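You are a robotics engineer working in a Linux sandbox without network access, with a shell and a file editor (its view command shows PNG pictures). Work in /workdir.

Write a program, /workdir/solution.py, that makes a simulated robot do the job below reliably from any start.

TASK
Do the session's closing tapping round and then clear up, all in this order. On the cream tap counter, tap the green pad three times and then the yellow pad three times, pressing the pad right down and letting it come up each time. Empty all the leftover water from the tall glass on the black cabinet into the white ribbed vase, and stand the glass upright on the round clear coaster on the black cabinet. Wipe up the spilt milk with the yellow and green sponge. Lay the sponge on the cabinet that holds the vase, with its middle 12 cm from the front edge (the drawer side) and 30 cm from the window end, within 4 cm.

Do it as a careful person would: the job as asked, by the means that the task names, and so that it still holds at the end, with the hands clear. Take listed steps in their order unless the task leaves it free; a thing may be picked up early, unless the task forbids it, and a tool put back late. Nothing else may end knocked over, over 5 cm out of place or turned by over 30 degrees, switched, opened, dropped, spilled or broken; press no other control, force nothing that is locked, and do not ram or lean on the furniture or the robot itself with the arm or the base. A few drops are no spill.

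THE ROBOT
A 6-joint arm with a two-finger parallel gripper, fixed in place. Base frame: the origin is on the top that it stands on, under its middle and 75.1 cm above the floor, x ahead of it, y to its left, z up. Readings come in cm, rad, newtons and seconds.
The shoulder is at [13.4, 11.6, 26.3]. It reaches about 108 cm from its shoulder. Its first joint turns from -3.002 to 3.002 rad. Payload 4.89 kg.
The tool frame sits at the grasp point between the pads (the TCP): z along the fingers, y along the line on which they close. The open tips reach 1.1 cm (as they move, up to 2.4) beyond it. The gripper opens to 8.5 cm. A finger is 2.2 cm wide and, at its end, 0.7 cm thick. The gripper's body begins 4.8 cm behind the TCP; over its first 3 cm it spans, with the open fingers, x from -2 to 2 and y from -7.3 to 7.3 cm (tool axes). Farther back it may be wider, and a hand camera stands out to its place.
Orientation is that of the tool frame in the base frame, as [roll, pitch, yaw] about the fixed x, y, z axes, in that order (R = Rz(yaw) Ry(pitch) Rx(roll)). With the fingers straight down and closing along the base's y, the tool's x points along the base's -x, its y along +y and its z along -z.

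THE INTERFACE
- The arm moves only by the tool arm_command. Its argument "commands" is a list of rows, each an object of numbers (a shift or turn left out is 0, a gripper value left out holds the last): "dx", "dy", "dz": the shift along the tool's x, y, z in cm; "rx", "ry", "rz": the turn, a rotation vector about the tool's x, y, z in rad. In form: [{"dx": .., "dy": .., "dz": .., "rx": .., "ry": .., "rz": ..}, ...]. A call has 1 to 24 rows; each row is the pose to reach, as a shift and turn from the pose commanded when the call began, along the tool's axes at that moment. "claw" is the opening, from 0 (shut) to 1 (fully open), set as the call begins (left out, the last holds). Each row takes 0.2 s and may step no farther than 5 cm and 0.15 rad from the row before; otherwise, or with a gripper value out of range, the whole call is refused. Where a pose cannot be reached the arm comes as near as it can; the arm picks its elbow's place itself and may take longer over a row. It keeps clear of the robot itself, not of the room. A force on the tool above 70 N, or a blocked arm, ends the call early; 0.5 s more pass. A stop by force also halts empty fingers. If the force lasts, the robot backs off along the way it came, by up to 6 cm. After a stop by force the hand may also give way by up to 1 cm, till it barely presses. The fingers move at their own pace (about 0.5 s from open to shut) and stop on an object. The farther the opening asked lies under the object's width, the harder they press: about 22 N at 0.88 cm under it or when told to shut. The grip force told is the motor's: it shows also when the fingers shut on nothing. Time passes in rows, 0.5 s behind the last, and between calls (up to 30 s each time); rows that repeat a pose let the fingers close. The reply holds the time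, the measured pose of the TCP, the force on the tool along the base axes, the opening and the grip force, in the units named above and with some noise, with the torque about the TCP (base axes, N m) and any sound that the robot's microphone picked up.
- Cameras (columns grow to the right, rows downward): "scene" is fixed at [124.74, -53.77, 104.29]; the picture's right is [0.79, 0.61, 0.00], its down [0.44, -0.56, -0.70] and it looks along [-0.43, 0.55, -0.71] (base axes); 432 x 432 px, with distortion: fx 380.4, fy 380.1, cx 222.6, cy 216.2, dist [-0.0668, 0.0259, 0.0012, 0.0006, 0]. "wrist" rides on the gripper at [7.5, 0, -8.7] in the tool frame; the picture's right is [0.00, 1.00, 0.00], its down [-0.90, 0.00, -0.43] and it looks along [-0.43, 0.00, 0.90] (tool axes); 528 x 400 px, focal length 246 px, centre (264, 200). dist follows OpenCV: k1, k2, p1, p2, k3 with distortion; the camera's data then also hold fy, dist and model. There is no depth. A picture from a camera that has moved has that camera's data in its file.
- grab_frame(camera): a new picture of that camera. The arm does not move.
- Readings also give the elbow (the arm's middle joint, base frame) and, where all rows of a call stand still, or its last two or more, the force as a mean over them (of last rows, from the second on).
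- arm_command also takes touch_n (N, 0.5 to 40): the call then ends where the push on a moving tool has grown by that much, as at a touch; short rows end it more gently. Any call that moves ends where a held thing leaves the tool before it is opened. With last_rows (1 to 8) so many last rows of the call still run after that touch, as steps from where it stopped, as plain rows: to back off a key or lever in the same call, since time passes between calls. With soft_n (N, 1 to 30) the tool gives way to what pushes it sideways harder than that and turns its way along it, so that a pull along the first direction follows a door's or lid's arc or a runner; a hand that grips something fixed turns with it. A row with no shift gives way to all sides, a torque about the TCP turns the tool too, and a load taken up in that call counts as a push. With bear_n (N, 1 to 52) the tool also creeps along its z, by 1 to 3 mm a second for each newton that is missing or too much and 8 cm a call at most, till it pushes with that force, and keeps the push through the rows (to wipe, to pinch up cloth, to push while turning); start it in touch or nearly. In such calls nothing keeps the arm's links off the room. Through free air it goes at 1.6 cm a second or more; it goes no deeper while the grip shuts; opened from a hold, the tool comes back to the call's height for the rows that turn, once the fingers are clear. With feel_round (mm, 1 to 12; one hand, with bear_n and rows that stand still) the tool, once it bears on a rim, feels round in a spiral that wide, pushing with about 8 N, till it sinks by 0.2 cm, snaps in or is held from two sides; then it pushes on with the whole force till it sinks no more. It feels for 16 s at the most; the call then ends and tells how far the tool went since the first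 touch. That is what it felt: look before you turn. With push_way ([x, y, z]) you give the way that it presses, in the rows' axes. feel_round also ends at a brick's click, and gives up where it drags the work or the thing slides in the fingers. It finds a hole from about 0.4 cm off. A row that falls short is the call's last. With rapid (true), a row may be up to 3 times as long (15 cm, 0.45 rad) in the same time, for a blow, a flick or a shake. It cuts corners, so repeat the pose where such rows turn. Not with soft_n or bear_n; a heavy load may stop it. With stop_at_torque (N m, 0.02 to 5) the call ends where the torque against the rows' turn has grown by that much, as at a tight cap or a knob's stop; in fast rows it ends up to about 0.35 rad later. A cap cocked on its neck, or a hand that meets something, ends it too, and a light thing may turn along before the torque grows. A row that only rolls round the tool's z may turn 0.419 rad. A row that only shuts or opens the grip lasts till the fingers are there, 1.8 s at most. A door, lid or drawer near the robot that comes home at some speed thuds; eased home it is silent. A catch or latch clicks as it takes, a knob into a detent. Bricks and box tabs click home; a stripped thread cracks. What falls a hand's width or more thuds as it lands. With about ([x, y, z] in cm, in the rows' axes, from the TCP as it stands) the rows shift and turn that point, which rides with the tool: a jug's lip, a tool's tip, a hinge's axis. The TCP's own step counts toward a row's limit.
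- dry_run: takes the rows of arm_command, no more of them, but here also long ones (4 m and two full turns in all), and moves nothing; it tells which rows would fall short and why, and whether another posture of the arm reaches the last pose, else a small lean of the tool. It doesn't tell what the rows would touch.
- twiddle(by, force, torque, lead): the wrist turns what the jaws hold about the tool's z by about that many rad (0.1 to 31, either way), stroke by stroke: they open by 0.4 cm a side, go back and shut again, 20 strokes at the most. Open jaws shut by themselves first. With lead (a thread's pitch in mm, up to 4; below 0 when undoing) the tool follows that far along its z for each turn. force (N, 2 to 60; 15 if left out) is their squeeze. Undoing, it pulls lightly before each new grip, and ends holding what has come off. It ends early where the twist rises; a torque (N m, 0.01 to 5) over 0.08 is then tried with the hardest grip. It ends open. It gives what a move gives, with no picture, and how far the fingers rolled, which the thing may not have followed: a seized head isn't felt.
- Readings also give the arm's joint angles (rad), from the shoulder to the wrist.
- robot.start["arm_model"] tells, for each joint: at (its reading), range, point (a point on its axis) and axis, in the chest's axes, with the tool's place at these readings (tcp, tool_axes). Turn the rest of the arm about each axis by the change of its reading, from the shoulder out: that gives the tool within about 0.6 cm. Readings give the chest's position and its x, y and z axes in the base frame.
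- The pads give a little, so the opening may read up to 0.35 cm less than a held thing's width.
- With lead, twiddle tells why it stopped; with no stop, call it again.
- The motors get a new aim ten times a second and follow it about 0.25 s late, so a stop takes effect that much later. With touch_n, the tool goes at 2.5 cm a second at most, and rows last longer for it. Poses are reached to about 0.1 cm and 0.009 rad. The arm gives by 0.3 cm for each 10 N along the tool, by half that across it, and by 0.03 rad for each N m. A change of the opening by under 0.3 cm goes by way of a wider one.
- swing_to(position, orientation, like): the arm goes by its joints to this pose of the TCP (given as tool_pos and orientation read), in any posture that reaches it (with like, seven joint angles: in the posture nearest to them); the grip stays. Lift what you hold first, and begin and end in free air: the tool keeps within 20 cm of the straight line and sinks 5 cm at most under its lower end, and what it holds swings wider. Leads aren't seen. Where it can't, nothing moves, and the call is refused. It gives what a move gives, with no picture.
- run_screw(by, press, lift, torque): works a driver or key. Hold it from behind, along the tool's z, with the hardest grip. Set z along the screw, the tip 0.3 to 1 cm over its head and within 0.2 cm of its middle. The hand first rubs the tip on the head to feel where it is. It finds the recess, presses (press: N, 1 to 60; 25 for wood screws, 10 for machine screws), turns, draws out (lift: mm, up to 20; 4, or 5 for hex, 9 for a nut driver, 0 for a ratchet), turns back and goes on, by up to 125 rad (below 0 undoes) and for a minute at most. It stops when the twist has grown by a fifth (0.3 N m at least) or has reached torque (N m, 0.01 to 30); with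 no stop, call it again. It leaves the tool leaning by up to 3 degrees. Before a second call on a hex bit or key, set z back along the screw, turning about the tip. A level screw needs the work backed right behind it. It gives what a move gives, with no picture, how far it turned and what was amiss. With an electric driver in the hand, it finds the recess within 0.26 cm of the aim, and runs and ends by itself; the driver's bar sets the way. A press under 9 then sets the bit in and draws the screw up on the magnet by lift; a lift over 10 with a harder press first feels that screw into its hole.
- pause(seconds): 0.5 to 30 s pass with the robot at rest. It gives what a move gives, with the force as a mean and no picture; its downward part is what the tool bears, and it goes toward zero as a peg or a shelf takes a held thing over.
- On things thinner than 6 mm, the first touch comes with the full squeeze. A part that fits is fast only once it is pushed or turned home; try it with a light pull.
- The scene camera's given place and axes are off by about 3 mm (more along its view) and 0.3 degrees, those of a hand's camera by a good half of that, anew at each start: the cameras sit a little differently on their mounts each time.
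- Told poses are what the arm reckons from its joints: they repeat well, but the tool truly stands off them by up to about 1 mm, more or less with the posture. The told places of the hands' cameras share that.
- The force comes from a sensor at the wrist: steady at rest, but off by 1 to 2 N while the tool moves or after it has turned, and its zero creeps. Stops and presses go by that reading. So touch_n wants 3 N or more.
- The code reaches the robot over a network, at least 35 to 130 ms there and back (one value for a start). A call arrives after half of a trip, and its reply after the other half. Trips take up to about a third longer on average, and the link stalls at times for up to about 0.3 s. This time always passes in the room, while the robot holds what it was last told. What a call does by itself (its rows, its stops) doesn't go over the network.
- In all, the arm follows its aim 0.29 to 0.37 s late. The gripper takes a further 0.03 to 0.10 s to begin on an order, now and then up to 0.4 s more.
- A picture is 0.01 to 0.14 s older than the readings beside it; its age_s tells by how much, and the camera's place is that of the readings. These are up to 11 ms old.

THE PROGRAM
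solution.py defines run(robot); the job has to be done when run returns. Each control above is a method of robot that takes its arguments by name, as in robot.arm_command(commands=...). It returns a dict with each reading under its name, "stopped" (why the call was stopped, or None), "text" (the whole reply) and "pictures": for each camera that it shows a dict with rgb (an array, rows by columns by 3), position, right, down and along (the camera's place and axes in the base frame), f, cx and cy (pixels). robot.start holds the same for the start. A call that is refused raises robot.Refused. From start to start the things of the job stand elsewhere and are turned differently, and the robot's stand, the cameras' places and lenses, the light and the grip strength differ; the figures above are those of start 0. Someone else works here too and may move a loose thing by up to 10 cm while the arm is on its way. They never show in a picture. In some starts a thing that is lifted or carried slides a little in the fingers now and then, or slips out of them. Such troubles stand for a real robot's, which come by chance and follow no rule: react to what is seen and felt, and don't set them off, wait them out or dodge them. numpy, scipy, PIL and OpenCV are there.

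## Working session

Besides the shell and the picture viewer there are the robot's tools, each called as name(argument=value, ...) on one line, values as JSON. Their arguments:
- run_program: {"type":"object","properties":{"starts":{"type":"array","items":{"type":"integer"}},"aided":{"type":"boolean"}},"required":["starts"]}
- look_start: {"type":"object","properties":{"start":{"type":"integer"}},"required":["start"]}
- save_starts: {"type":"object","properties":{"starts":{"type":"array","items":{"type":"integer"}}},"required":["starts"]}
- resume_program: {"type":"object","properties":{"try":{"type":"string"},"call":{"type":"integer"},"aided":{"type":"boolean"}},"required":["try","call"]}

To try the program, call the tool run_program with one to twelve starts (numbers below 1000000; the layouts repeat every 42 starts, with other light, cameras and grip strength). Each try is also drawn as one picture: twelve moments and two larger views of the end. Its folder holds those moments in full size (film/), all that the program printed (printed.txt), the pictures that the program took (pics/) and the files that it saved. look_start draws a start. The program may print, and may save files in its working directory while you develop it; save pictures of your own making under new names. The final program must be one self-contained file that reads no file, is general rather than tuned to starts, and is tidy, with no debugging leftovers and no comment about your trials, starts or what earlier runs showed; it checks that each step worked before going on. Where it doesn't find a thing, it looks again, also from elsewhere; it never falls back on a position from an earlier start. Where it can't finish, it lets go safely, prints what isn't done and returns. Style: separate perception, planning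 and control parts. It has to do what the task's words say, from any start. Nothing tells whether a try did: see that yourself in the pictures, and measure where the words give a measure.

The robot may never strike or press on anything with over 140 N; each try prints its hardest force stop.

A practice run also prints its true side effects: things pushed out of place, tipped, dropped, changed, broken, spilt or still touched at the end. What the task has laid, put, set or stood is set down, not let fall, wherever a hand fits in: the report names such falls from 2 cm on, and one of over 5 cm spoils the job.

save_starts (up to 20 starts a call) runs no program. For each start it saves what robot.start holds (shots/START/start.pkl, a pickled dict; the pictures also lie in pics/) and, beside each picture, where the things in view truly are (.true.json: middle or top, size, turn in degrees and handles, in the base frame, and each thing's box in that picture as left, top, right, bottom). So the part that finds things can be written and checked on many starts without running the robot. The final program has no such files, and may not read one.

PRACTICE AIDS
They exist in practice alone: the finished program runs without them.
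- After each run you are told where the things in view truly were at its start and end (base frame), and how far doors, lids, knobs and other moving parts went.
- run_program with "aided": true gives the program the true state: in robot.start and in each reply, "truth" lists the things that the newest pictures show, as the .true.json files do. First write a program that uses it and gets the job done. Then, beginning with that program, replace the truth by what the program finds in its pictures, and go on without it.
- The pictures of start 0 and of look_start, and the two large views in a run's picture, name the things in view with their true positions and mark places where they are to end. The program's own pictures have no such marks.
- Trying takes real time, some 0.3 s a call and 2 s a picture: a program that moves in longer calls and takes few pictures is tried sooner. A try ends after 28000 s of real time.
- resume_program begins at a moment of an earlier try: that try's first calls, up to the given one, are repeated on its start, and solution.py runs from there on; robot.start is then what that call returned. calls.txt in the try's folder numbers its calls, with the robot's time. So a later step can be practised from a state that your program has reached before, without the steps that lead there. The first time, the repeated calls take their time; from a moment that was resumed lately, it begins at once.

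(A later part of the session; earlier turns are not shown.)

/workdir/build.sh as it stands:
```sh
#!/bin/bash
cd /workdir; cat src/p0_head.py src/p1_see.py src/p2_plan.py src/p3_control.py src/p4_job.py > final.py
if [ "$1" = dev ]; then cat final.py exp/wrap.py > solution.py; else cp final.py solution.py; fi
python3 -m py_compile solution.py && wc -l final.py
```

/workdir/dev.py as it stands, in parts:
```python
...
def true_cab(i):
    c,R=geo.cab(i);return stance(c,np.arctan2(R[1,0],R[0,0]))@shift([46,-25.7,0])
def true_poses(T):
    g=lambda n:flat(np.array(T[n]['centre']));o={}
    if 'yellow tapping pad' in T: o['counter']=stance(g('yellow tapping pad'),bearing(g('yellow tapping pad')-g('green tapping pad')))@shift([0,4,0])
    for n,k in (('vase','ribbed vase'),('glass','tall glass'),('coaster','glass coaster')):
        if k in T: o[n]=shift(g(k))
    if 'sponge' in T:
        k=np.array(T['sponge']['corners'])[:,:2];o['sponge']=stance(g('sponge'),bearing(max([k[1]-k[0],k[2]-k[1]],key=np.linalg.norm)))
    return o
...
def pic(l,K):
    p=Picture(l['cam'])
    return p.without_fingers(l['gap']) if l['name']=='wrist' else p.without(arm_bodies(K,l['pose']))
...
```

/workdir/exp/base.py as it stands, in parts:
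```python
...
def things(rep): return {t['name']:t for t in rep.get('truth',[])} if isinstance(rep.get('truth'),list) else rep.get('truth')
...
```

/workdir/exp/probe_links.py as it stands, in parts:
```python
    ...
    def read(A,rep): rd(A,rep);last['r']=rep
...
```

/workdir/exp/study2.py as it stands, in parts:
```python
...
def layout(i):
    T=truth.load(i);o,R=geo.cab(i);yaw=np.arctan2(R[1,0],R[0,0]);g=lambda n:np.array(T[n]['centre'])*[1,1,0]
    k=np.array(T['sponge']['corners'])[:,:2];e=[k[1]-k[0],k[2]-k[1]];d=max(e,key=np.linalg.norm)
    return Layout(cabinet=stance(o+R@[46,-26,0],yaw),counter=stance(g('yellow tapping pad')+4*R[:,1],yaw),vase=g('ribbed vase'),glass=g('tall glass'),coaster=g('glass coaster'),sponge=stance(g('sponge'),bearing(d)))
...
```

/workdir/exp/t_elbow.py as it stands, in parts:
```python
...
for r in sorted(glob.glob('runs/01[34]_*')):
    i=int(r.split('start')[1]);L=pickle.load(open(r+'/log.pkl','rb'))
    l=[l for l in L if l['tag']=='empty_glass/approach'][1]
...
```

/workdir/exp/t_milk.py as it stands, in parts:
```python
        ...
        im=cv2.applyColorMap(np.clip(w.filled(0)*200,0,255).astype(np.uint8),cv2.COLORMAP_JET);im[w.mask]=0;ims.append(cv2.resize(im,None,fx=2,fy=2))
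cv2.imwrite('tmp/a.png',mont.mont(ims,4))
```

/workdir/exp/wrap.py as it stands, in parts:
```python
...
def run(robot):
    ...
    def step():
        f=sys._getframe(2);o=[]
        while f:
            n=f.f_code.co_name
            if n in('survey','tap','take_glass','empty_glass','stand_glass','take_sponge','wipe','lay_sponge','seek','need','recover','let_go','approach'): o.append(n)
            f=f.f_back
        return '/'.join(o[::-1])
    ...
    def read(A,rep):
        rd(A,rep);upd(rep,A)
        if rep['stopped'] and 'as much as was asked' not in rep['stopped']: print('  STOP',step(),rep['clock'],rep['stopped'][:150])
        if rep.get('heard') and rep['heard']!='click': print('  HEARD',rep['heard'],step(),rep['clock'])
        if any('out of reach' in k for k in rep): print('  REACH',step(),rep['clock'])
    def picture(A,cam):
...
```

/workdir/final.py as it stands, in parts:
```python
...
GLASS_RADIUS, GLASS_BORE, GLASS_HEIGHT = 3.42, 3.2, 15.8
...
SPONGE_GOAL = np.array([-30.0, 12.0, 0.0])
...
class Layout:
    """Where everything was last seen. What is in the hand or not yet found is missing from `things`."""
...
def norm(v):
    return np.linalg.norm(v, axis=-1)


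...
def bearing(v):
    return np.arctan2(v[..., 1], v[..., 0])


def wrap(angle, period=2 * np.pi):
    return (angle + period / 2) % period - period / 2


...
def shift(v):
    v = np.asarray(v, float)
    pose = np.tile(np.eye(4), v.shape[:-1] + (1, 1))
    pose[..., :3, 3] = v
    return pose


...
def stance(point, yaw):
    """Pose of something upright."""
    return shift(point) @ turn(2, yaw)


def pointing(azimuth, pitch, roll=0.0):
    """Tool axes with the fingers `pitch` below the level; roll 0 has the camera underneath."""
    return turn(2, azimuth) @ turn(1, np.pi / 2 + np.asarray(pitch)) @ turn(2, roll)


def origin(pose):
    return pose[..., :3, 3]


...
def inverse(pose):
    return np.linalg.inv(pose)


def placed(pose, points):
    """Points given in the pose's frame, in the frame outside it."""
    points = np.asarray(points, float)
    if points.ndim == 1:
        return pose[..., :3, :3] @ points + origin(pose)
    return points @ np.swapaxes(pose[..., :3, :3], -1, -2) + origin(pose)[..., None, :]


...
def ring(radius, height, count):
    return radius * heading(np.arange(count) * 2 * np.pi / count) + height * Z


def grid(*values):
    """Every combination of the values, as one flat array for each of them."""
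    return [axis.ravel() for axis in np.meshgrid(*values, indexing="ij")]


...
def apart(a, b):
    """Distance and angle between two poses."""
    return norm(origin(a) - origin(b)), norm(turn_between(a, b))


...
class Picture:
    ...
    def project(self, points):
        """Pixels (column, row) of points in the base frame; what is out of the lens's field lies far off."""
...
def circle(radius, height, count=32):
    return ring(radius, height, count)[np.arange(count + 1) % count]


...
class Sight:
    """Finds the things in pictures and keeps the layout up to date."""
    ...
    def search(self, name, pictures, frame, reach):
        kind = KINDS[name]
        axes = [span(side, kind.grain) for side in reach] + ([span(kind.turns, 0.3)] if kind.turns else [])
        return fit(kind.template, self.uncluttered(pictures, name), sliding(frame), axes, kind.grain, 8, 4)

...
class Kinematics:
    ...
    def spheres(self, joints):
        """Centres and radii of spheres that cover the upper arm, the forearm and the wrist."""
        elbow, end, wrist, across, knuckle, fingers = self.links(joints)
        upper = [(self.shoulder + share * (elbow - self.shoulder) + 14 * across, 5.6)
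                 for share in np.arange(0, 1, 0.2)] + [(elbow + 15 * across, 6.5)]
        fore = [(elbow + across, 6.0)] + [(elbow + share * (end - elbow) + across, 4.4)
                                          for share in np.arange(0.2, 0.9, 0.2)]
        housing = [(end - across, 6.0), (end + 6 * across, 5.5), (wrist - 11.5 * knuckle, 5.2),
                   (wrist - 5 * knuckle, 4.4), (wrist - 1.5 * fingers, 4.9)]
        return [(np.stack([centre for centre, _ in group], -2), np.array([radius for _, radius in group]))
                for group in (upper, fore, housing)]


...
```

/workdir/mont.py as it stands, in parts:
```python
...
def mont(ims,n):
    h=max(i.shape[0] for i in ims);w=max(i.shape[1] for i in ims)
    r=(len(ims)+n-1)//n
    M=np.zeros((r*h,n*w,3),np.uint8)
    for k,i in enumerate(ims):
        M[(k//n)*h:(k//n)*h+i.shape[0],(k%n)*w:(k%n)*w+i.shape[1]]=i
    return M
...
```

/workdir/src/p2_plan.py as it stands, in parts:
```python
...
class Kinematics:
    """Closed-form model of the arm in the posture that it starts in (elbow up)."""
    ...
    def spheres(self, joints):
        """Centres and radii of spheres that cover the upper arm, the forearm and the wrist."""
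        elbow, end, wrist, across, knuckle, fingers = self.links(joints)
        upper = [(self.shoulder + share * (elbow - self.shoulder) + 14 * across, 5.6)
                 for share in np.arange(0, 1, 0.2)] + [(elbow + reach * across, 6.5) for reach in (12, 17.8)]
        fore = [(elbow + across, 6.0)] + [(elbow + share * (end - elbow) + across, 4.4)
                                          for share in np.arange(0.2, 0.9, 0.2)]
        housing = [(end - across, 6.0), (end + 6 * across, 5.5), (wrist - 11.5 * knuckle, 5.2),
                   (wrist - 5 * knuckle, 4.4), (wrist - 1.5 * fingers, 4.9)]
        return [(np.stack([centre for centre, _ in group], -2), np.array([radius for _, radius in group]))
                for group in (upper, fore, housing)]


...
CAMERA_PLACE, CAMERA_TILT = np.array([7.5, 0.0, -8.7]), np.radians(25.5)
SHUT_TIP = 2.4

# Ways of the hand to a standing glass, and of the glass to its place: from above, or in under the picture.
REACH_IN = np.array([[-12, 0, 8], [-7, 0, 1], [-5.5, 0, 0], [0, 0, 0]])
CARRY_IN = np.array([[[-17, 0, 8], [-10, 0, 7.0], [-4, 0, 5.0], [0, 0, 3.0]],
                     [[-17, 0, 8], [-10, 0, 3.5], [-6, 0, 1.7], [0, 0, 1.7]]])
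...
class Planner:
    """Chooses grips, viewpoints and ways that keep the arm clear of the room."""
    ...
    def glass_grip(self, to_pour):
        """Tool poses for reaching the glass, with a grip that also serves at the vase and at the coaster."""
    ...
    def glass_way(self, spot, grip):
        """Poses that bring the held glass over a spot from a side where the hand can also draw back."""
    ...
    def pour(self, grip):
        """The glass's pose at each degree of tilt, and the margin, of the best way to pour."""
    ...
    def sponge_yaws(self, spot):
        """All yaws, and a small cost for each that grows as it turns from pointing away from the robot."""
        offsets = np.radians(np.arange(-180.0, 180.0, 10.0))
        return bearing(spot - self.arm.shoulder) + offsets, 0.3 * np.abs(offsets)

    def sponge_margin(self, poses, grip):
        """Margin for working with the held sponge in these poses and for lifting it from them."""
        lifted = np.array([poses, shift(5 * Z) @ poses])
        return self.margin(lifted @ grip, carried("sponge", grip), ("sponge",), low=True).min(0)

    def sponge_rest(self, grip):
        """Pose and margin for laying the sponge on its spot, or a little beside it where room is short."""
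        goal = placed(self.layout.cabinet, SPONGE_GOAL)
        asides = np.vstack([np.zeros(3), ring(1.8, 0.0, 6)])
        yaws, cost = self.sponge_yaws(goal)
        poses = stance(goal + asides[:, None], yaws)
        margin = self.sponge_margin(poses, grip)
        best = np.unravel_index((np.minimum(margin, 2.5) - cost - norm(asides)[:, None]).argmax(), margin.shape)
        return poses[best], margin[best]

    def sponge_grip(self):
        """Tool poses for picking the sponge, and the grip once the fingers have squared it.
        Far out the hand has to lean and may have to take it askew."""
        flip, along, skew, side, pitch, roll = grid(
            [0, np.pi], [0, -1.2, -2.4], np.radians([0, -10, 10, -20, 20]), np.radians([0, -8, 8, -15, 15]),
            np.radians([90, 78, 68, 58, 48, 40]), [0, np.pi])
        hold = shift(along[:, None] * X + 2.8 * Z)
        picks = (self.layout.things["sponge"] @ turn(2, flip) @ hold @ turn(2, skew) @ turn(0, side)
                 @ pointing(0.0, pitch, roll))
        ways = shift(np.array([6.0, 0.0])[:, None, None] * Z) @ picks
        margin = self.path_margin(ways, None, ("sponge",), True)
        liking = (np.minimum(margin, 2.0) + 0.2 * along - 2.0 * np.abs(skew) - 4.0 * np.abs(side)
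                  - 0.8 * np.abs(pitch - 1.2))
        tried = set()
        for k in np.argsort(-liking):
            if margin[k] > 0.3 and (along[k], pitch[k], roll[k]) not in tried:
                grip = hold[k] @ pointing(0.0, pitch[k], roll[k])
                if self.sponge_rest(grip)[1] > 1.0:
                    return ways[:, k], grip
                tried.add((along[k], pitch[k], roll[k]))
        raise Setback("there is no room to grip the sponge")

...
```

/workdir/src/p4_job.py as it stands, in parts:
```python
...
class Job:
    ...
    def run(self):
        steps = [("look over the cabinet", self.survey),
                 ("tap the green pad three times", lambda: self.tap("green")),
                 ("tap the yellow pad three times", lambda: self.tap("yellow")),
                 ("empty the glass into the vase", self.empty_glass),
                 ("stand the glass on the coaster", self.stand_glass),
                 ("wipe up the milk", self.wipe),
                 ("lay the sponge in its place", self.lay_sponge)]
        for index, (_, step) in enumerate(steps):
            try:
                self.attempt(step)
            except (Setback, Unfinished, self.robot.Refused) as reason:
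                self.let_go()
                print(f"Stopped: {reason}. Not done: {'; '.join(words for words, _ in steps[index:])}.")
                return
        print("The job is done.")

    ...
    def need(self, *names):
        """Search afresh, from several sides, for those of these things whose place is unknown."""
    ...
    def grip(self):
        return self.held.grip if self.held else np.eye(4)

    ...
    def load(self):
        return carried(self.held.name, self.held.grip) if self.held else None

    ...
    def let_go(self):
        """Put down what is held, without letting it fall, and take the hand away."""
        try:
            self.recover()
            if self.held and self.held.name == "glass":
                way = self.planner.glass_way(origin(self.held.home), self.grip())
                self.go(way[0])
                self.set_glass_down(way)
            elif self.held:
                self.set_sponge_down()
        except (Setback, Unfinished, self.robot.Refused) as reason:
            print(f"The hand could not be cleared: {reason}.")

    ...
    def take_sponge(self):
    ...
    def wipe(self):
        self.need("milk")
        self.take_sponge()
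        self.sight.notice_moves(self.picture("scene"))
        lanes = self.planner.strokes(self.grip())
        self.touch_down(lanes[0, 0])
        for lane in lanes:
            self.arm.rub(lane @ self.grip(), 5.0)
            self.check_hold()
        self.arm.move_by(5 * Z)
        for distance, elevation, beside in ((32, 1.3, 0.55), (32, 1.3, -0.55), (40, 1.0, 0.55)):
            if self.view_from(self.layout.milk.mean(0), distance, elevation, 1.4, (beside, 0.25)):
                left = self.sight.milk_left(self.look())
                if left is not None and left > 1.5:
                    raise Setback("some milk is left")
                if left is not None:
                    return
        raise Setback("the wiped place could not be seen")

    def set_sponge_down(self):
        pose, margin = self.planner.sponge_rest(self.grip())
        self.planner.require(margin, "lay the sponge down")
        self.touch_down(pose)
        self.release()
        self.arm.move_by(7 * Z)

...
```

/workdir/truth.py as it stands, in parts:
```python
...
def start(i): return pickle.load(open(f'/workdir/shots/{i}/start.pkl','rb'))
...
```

```bash
cd /workdir && python3 - <<'EOF'
p='src/p2_plan.py';s=open(p).read()
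s=s.replace('''                 for share in np.arange(0, 1, 0.2)] + [(elbow + 15 * across, 6.5)]''','''                 for share in np.arange(0, 1, 0.2)] + [(elbow + reach * across, 6.5) for reach in (12, 17.8)]''')
open(p,'w').write(s)
EOF
cat truth.py | head -40; cat > exp/study4.py <<'EOF'
from dev import *
import sys
def world(i):
    T=truth.things(i) if hasattr(truth,'things') else None
    return T
print([n for n in dir(truth) if not n.startswith('_')])
EOF
./py exp/study4.py
```

```text
import pickle,json,numpy as np
def load(i):
    T={}
    for j in (i,i%42,i%42+42):
        try:
            for c in ('wrist','scene'):
                for t in json.load(open(f'/workdir/shots/{j}/pics/000_{c}.true.json'))['things']: T.setdefault(t['name'],t)
        except FileNotFoundError: pass
    return T
def start(i): return pickle.load(open(f'/workdir/shots/{i}/start.pkl','rb'))
if __name__=='__main__':
  for i in range(42):
    T=load(i)
    if 'right cabinet top' not in T: print(i,'no cab');continue
    c=T['right cabinet top'];a=np.radians(c['yaw']);R=np.array([[np.cos(a),-np.sin(a)],[np.sin(a),np.cos(a)]])
    f=lambda p:np.round((np.array(p[:2])-c['top'][:2])@R,1).tolist()
    k=np.array(T['sponge']['corners'])[:,:2];e=[k[1]-k[0],k[2]-k[1]];L=[np.linalg.norm(x) for x in e];d=e[int(np.argmax(L))]
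    yaw=(np.degrees(np.arctan2(d[1],d[0])-a)+90)%180-90
    print(i,'base',f([6,0]),'G',f(T['green tapping pad']['centre']),'gl',f(T['tall glass']['centre']),'co',f(T['glass coaster']['centre']),'v',f(T['ribbed vase']['centre']),'sp',f(T['sponge']['centre']),np.round(L,1),round(yaw),'| r_v %.1f r_sp %.1f'%tuple(np.hypot(T[n]['centre'][0]-6,T[n]['centre'][1]) for n in ('ribbed vase','sponge')))
['json', 'load', 'np', 'pickle', 'start']
```

```bash
cd /workdir && nproc && cat > exp/study4.py <<'EOF'
from dev import *
import sys
from multiprocessing import Pool
def world(i):
    T=truth.load(i);lay=Layout(true_cab(i),true_poses(T),None,True)
    lay.milk=placed(lay.cabinet,np.array([-46,11.5,0])+np.vstack([ring(4.2,0,12),ring(2,0,6)]))
    return lay,Planner(Kinematics(truth.start(i)),lay)
def one(i):
    lay,P=world(i);o='%2d'%i;C=inverse(lay.cabinet)
    try:
        way=P.glass_grip(True);grip=inverse(stance(origin(lay.things['glass']),bearing(way[-1][:3,2])))@way[-1]
        o+=' h %.1f'%grip[2,3];lay.things.pop('glass')
        w,m=P.pour(grip);o+=' pour %.1f way %.0f'%(m,np.degrees(bearing((C@w[90])[:3,2])))
        lip=placed(w[90],[0,0,GLASS_HEIGHT])-GLASS_RADIUS*Z;o+=' lip %s'%(lip-origin(lay.things['vase'])).round(1)
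        P.glass_way(origin(lay.things['coaster']),grip)
        lay.things['glass']=lay.things['coaster']
        way,g=P.sponge_grip();rel=inverse(lay.things['sponge'])@way[-1]
        o+=' | sponge along %.1f pitch %.0f cam %s skew %.0f side %.0f'%(g[0,3],np.degrees(np.arcsin(-g[2,2])),'top' if g[0,0]>0 else 'under',np.degrees(wrap(bearing(rel[:3,1]) -np.pi/2,np.pi)),np.degrees(np.arcsin(rel[2,1])))
    except Setback as e: o+=' FAIL '+str(e)
    return o
if __name__=='__main__':
    with Pool(4) as p: print('\n'.join(p.map(one,range(42))))
EOF
time ./py exp/study4.py
```

```text
2
 0 h 9.5 pour 1.6 way 85 lip [-1.7 -1.9 31.4] | sponge along 0.0 pitch 68 cam under skew 10 side 0
 1 h 9.5 pour 1.2 way 85 lip [-0.9 -1.7 31.4] | sponge along 0.0 pitch 48 cam under skew 20 side 0
 2 h 9.5 pour 1.6 way 85 lip [-1.7 -1.9 31.4] | sponge along -1.2 pitch 58 cam top skew 0 side 0
 3 h 9.5 pour 1.1 way 85 lip [-0.9 -1.7 31.4] | sponge along 0.0 pitch 58 cam top skew 0 side -8
 4 h 9.5 pour 1.6 way 85 lip [-1.7 -1.9 31.4] | sponge along 0.0 pitch 68 cam under skew 0 side 0
 5 h 9.5 pour 1.6 way 85 lip [-1.7 -1.9 31.4] | sponge along 0.0 pitch 58 cam under skew 0 side 8
 6 h 9.5 pour 1.2 way 85 lip [-0.9 -1.7 31.4] | sponge along 0.0 pitch 68 cam under skew -0 side 0
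 7 h 9.5 pour 1.6 way 85 lip [-1.7 -1.9 31.4] | sponge along -1.2 pitch 58 cam top skew 0 side 0
 8 h 9.5 pour 1.5 way 85 lip [-1.7 -1.8 31.4] | sponge along 0.0 pitch 40 cam top skew 10 side 0
 9 h 10.5 pour 0.7 way 110 lip [-1.  -1.8 31.4] | sponge along 0.0 pitch 58 cam top skew 0 side 0
10 h 10.5 pour 0.6 way 110 lip [-1.  -1.8 31.4] | sponge along 0.0 pitch 40 cam top skew -20 side 8
11 h 10.5 pour 1.2 way 100 lip [-0.5 -1.7 31.4] | sponge along 0.0 pitch 48 cam under skew 0 side 0
12 h 10.5 pour 1.2 way 100 lip [-0.5 -1.7 31.4] | sponge along 0.0 pitch 48 cam top skew 0 side 0
13 h 9.5 pour 0.5 way 110 lip [-1.  -1.8 31.4] | sponge along 0.0 pitch 58 cam under skew 0 side 0
14 h 9.5 pour 1.6 way 85 lip [-1.7 -1.9 31.4] | sponge along 0.0 pitch 68 cam under skew 0 side 15
15 h 9.5 pour 1.6 way 85 lip [-1.7 -1.9 31.4] | sponge along 0.0 pitch 90 cam under skew 0 side -8
16 h 9.5 pour 1.6 way 85 lip [-1.7 -1.9 31.4] | sponge along 0.0 pitch 48 cam top skew 0 side 0
17 h 10.5 pour 1.2 way 100 lip [-0.5 -1.7 31.4] | sponge along 0.0 pitch 48 cam under skew -20 side 0
18 h 9.5 pour 1.6 way 85 lip [-1.7 -1.9 31.4] | sponge along 0.0 pitch 90 cam under skew -10 side 15
19 h 9.5 pour 1.3 way 100 lip [-2.1 -0.3 31.4] | sponge along -2.4 pitch 48 cam top skew -20 side 15
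20 h 9.5 pour 1.6 way 85 lip [-1.7 -1.9 31.4] | sponge along 0.0 pitch 40 cam top skew -20 side 0
21 h 9.5 pour 1.4 way 100 lip [-1.3 -1.9 31.4] | sponge along 0.0 pitch 68 cam under skew 0 side 0
22 h 9.5 pour 1.2 way 85 lip [-0.9 -1.7 31.4] | sponge along 0.0 pitch 90 cam top skew 0 side -8
23 h 9.5 pour 1.6 way 85 lip [-1.7 -1.9 31.4] | sponge along 0.0 pitch 68 cam under skew 20 side 0
24 h 9.5 pour 1.6 way 85 lip [-1.7 -1.9 31.4] | sponge along 0.0 pitch 68 cam under skew 0 side 0
25 h 9.5 pour 1.3 way 100 lip [-2.1 -0.3 31.4] | sponge along 0.0 pitch 68 cam under skew 0 side 0
26 h 9.5 pour 1.2 way 85 lip [-0.9 -1.7 31.4] | sponge along 0.0 pitch 68 cam under skew 0 side 0
27 h 9.5 pour 1.4 way 100 lip [-1.3 -1.9 31.4] | sponge along 0.0 pitch 78 cam top skew 0 side 0
28 h 9.5 pour 1.6 way 85 lip [-1.7 -1.9 31.4] | sponge along 0.0 pitch 68 cam top skew 0 side 0
29 h 9.5 pour 0.8 way 100 lip [ 0.3 -1.6 31.4] | sponge along -2.4 pitch 40 cam top skew 0 side 0
30 h 9.5 pour 1.6 way 85 lip [-1.7 -1.9 31.4] | sponge along 0.0 pitch 68 cam top skew 0 side 0
31 h 9.5 pour 1.2 way 85 lip [-0.9 -1.7 31.4] | sponge along 0.0 pitch 78 cam top skew 0 side 0
32 h 9.5 pour 1.4 way 100 lip [-1.3 -1.9 31.4] | sponge along 0.0 pitch 68 cam under skew -10 side 0
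33 h 9.5 pour 1.6 way 85 lip [-1.7 -1.9 31.4] | sponge along 0.0 pitch 68 cam top skew 0 side 0
34 h 9.5 pour 1.2 way 100 lip [-1.3 -1.8 31.4] | sponge along 0.0 pitch 68 cam top skew 10 side -15
35 h 9.5 pour 1.2 way 85 lip [-0.9 -1.7 31.4] | sponge along 0.0 pitch 78 cam top skew 10 side -8
36 h 9.5 pour 1.6 way 85 lip [-1.7 -1.9 31.4] | sponge along 0.0 pitch 68 cam under skew 10 side 0
37 h 9.5 pour 0.6 way 100 lip [ 0.3 -1.6 31.4] | sponge along 0.0 pitch 68 cam top skew 0 side 0
38 h 9.5 pour 1.6 way 85 lip [-1.7 -1.9 31.4] | sponge along 0.0 pitch 68 cam under skew -10 side 0
39 h 9.5 pour 1.4 way 100 lip [-1.3 -1.9 31.4] | sponge along 0.0 pitch 68 cam top skew 0 side 0
40 h 9.5 pour 0.5 way 110 lip [-1.  -1.8 31.4] | sponge along -2.4 pitch 48 cam top skew -20 side 15
41 h 9.5 pour 1.6 way 85 lip [-2.5 -0.1 31.4] | sponge along 0.0 pitch 78 cam top skew 0 side 0
real	0m28.876s
user	0m51.157s
sys	0m4.039s
```

```bash
cd /workdir && cat > exp/t_coaster.py <<'EOF'
from dev import *
import pickle,glob,sys,mont
ims=[]
for r in sorted(glob.glob(sys.argv[1])):
    L=pickle.load(open(r+'/log.pkl','rb'));o=r[5:]
    for n,l in enumerate(L):
        if l['tag'].startswith('stand_glass') and l['name']=='wrist' and 'coaster' in l['layout']['things']:
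            lay=Layout(**l['layout']);S=Sight(lay);p=pic(l,None);true=true_poses(l['truth'])['coaster']
            f=S.search('coaster',[p],lay.things['coaster'],[13,13]);h=S.search('coaster',[p],lay.things['coaster'],[0.6,.6])
            o+=' | %d prior %.1f fit %.1f s %.2f sh %.2f'%(n,apart(lay.things['coaster'],true)[0],apart(f.pose,true)[0],f.support,f.shown)
            if f.support<0.45 or apart(f.pose,true)[0]>0.6:
                im=l['cam']['rgb'][...,::-1].copy();im=np.clip(im*1.6,0,255).astype(np.uint8)
                for q in p.project(placed(true,ring(4.55,.6,12))): cv2.circle(im,tuple(int(v) for v in q),1,(0,0,255),-1)
                cv2.putText(im,f"{r[5:]} {n} {l['tag']}",(5,15),0,0.5,(0,255,255),1);ims.append(im)
    print(o)
cv2.imwrite('tmp/a.png',mont.mont(ims[:12],3))
EOF
./py exp/t_coaster.py 'runs/01[34]_*'
```

```text
013_start7 | 36 prior 0.8 fit 0.2 s 0.67 sh 1.00 | 37 prior 0.2 fit 0.1 s 0.52 sh 1.00 | 38 prior 0.1 fit 0.3 s 0.57 sh 0.54
013_start8 | 36 prior 0.2 fit 0.2 s 0.56 sh 1.00 | 37 prior 0.2 fit 0.2 s 0.52 sh 1.00 | 38 prior 0.2 fit 0.2 s 0.55 sh 0.55
013_start9 | 36 prior 0.1 fit 0.0 s 0.68 sh 1.00 | 37 prior 0.0 fit 0.2 s 0.58 sh 1.00 | 38 prior 0.2 fit 0.3 s 0.57 sh 0.54
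014_start10 | 38 prior 0.1 fit 0.2 s 0.70 sh 1.00 | 39 prior 0.2 fit 0.3 s 0.64 sh 1.00 | 40 prior 0.3 fit 0.1 s 0.56 sh 0.53
014_start11 | 36 prior 0.5 fit 0.2 s 0.53 sh 1.00 | 37 prior 0.2 fit 0.3 s 0.57 sh 1.00 | 39 prior 0.3 fit 0.1 s 0.69 sh 1.00 | 40 prior 0.1 fit 0.1 s 0.56 sh 1.00 | 41 prior 0.1 fit 0.2 s 0.54 sh 0.50
014_start13 | 36 prior 0.3 fit 0.6 s 0.61 sh 1.00 | 37 prior 0.6 fit 0.8 s 0.64 sh 1.00 | 38 prior 0.8 fit 0.3 s 0.58 sh 0.54
014_start19
014_start25
014_start34 | 36 prior 0.0 fit 0.1 s 0.61 sh 1.00 | 37 prior 0.1 fit 0.1 s 0.59 sh 1.00 | 38 prior 0.1 fit 0.2 s 0.54 sh 0.50
014_start40 | 36 prior 0.1 fit 0.2 s 0.64 sh 1.00 | 37 prior 0.2 fit 1.9 s 0.35 sh 1.00 | 38 prior 0.2 fit 0.3 s 0.67 sh 1.00 | 40 prior 0.3 fit 0.2 s 0.62 sh 1.00 | 41 prior 0.2 fit 1.0 s 0.34 sh 1.00 | 42 prior 0.2 fit 0.3 s 0.66 sh 1.00 | 44 prior 0.3 fit 0.2 s 0.63 sh 1.00 | 45 prior 0.2 fit 1.0 s 0.34 sh 1.00 | 46 prior 1.0 fit 0.3 s 0.55 sh 0.58
014_start41 | 36 prior 0.1 fit 0.1 s 0.70 sh 1.00 | 37 prior 0.1 fit 0.1 s 0.43 sh 1.00 | 38 prior 0.1 fit 0.3 s 0.54 sh 0.51
```

View /workdir/tmp/a.png

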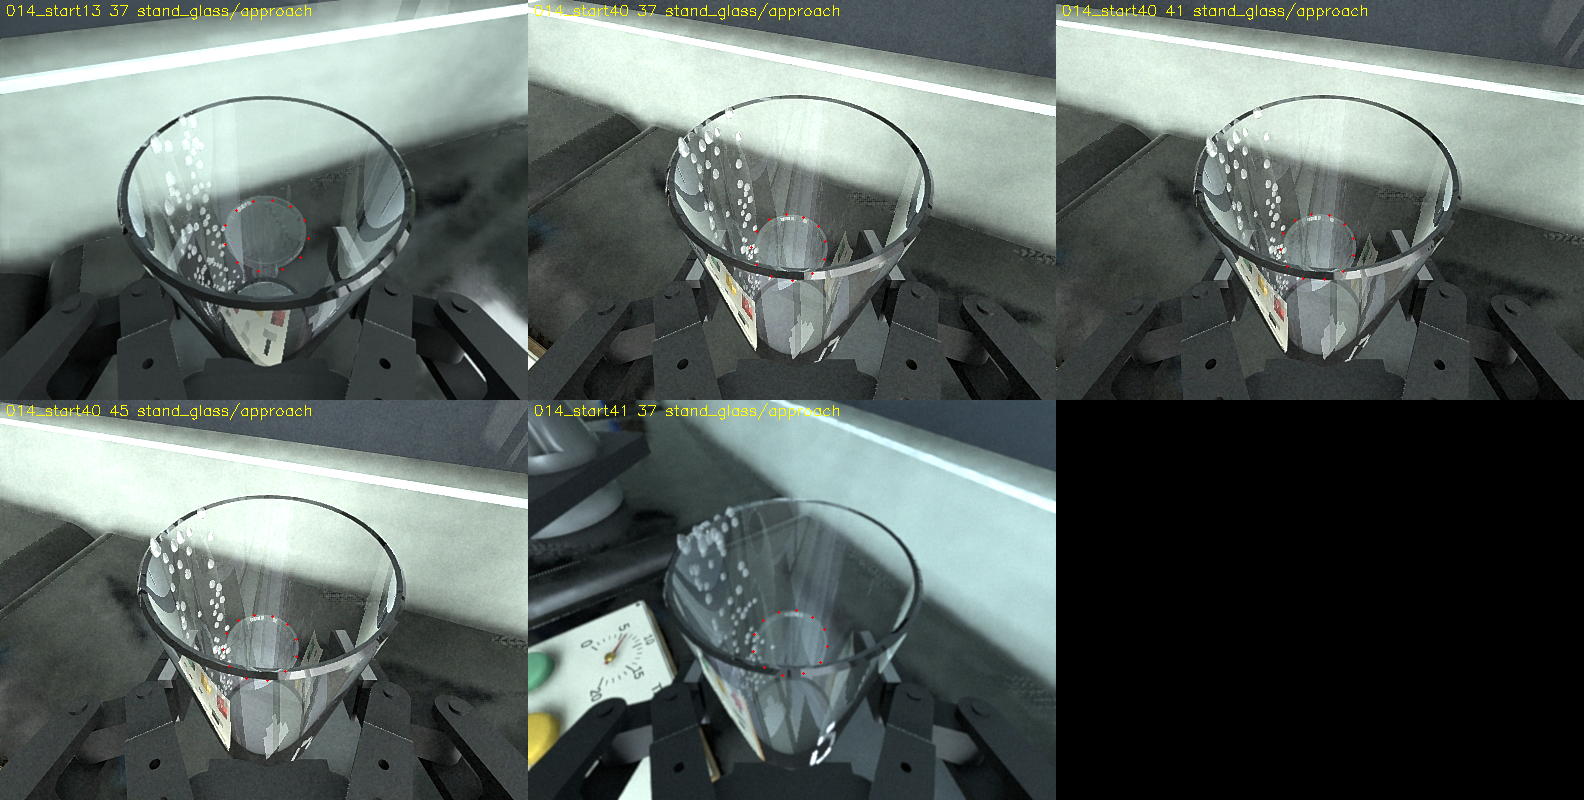

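```bash
cd /workdir && python3 - <<'EOF'
p='src/p2_plan.py';s=open(p).read()
s=s.replace("[-10, 0, 7.0], [-4, 0, 5.0]","[-12, 0, 7.0], [-4, 0, 5.0]")
a=s.index("    def sponge_rest(self");b=s.index("    def sponge_grip(self")
s=s[:a]+'''    def sponge_place(self, spots, cost, grips):
        """The best pose for the sponge on one of these spots, and the margin that these grips have there."""
        yaws, turning = self.sponge_yaws(spots.mean(0))
        poses = stance(spots[:, None], yaws)
        margin = np.minimum.reduce([self.sponge_margin(poses, grip) for grip in grips])
        best = np.unravel_index((np.minimum(margin, 2.5) - turning - cost[:, None]).argmax(), margin.shape)
        return poses[best], margin[best]

    def sponge_rest(self, grip):
        """The sponge's place, or a little beside it where room is short."""
        asides = np.vstack([np.zeros(3), ring(1.8, 0.0, 6)])
        return self.sponge_place(placed(self.layout.cabinet, SPONGE_GOAL + asides), norm(asides), [grip])

    def sponge_stopover(self, grip):
        """A dry spot near the milk, where the sponge can be put down and taken anew by its middle."""
        x, y = grid(np.arange(-66.0, -20.0, 4.0), np.arange(10.0, 36.0, 4.0))
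        spots = placed(self.layout.cabinet, np.c_[x, y, 0 * x])
        dry = KDTree(self.layout.milk).query(spots)[0]
        firm = shift(SPONGE_GRIP_HEIGHT * Z) @ pointing(0.0, 1.2, np.pi)
        return self.sponge_place(spots[dry > 7.5], 0.05 * dry[dry > 7.5], [grip, firm])

'''+s[b:]
s=s.replace("hold = shift(along[:, None] * X + 2.8 * Z)","hold = shift(along[:, None] * X + SPONGE_GRIP_HEIGHT * Z)")
s=s.replace("SHUT_TIP = 2.4\n","SHUT_TIP, SPONGE_GRIP_HEIGHT = 2.4, 2.8\n")
open(p,'w').write(s)
p='src/p4_job.py';s=open(p).read()
s=s.replace('''        self.need("milk")
        self.take_sponge()
''','''        self.need("milk")
        self.take_sponge()
        if abs(self.grip()[0, 3]) > 1.5:
            self.set_sponge_down(*self.planner.sponge_stopover(self.grip()))
            self.take_sponge()
''')
s=s.replace('''    def set_sponge_down(self):
        pose, margin = self.planner.sponge_rest(self.grip())
''','''    def set_sponge_down(self, pose, margin):
''').replace("self.set_sponge_down()","self.set_sponge_down(*self.planner.sponge_rest(self.grip()))")
open(p,'w').write(s)
p='exp/wrap.py';s=open(p).read()
s=s.replace("        if any('out of reach' in k for k in rep)","        for k in rep:\n            if 'leant' in k: print('  LEANT',k,step(),rep['clock'])\n        if any('out of reach' in k for k in rep)")
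open(p,'w').write(s)
EOF
./build.sh dev
```

```text
1492 final.py
```

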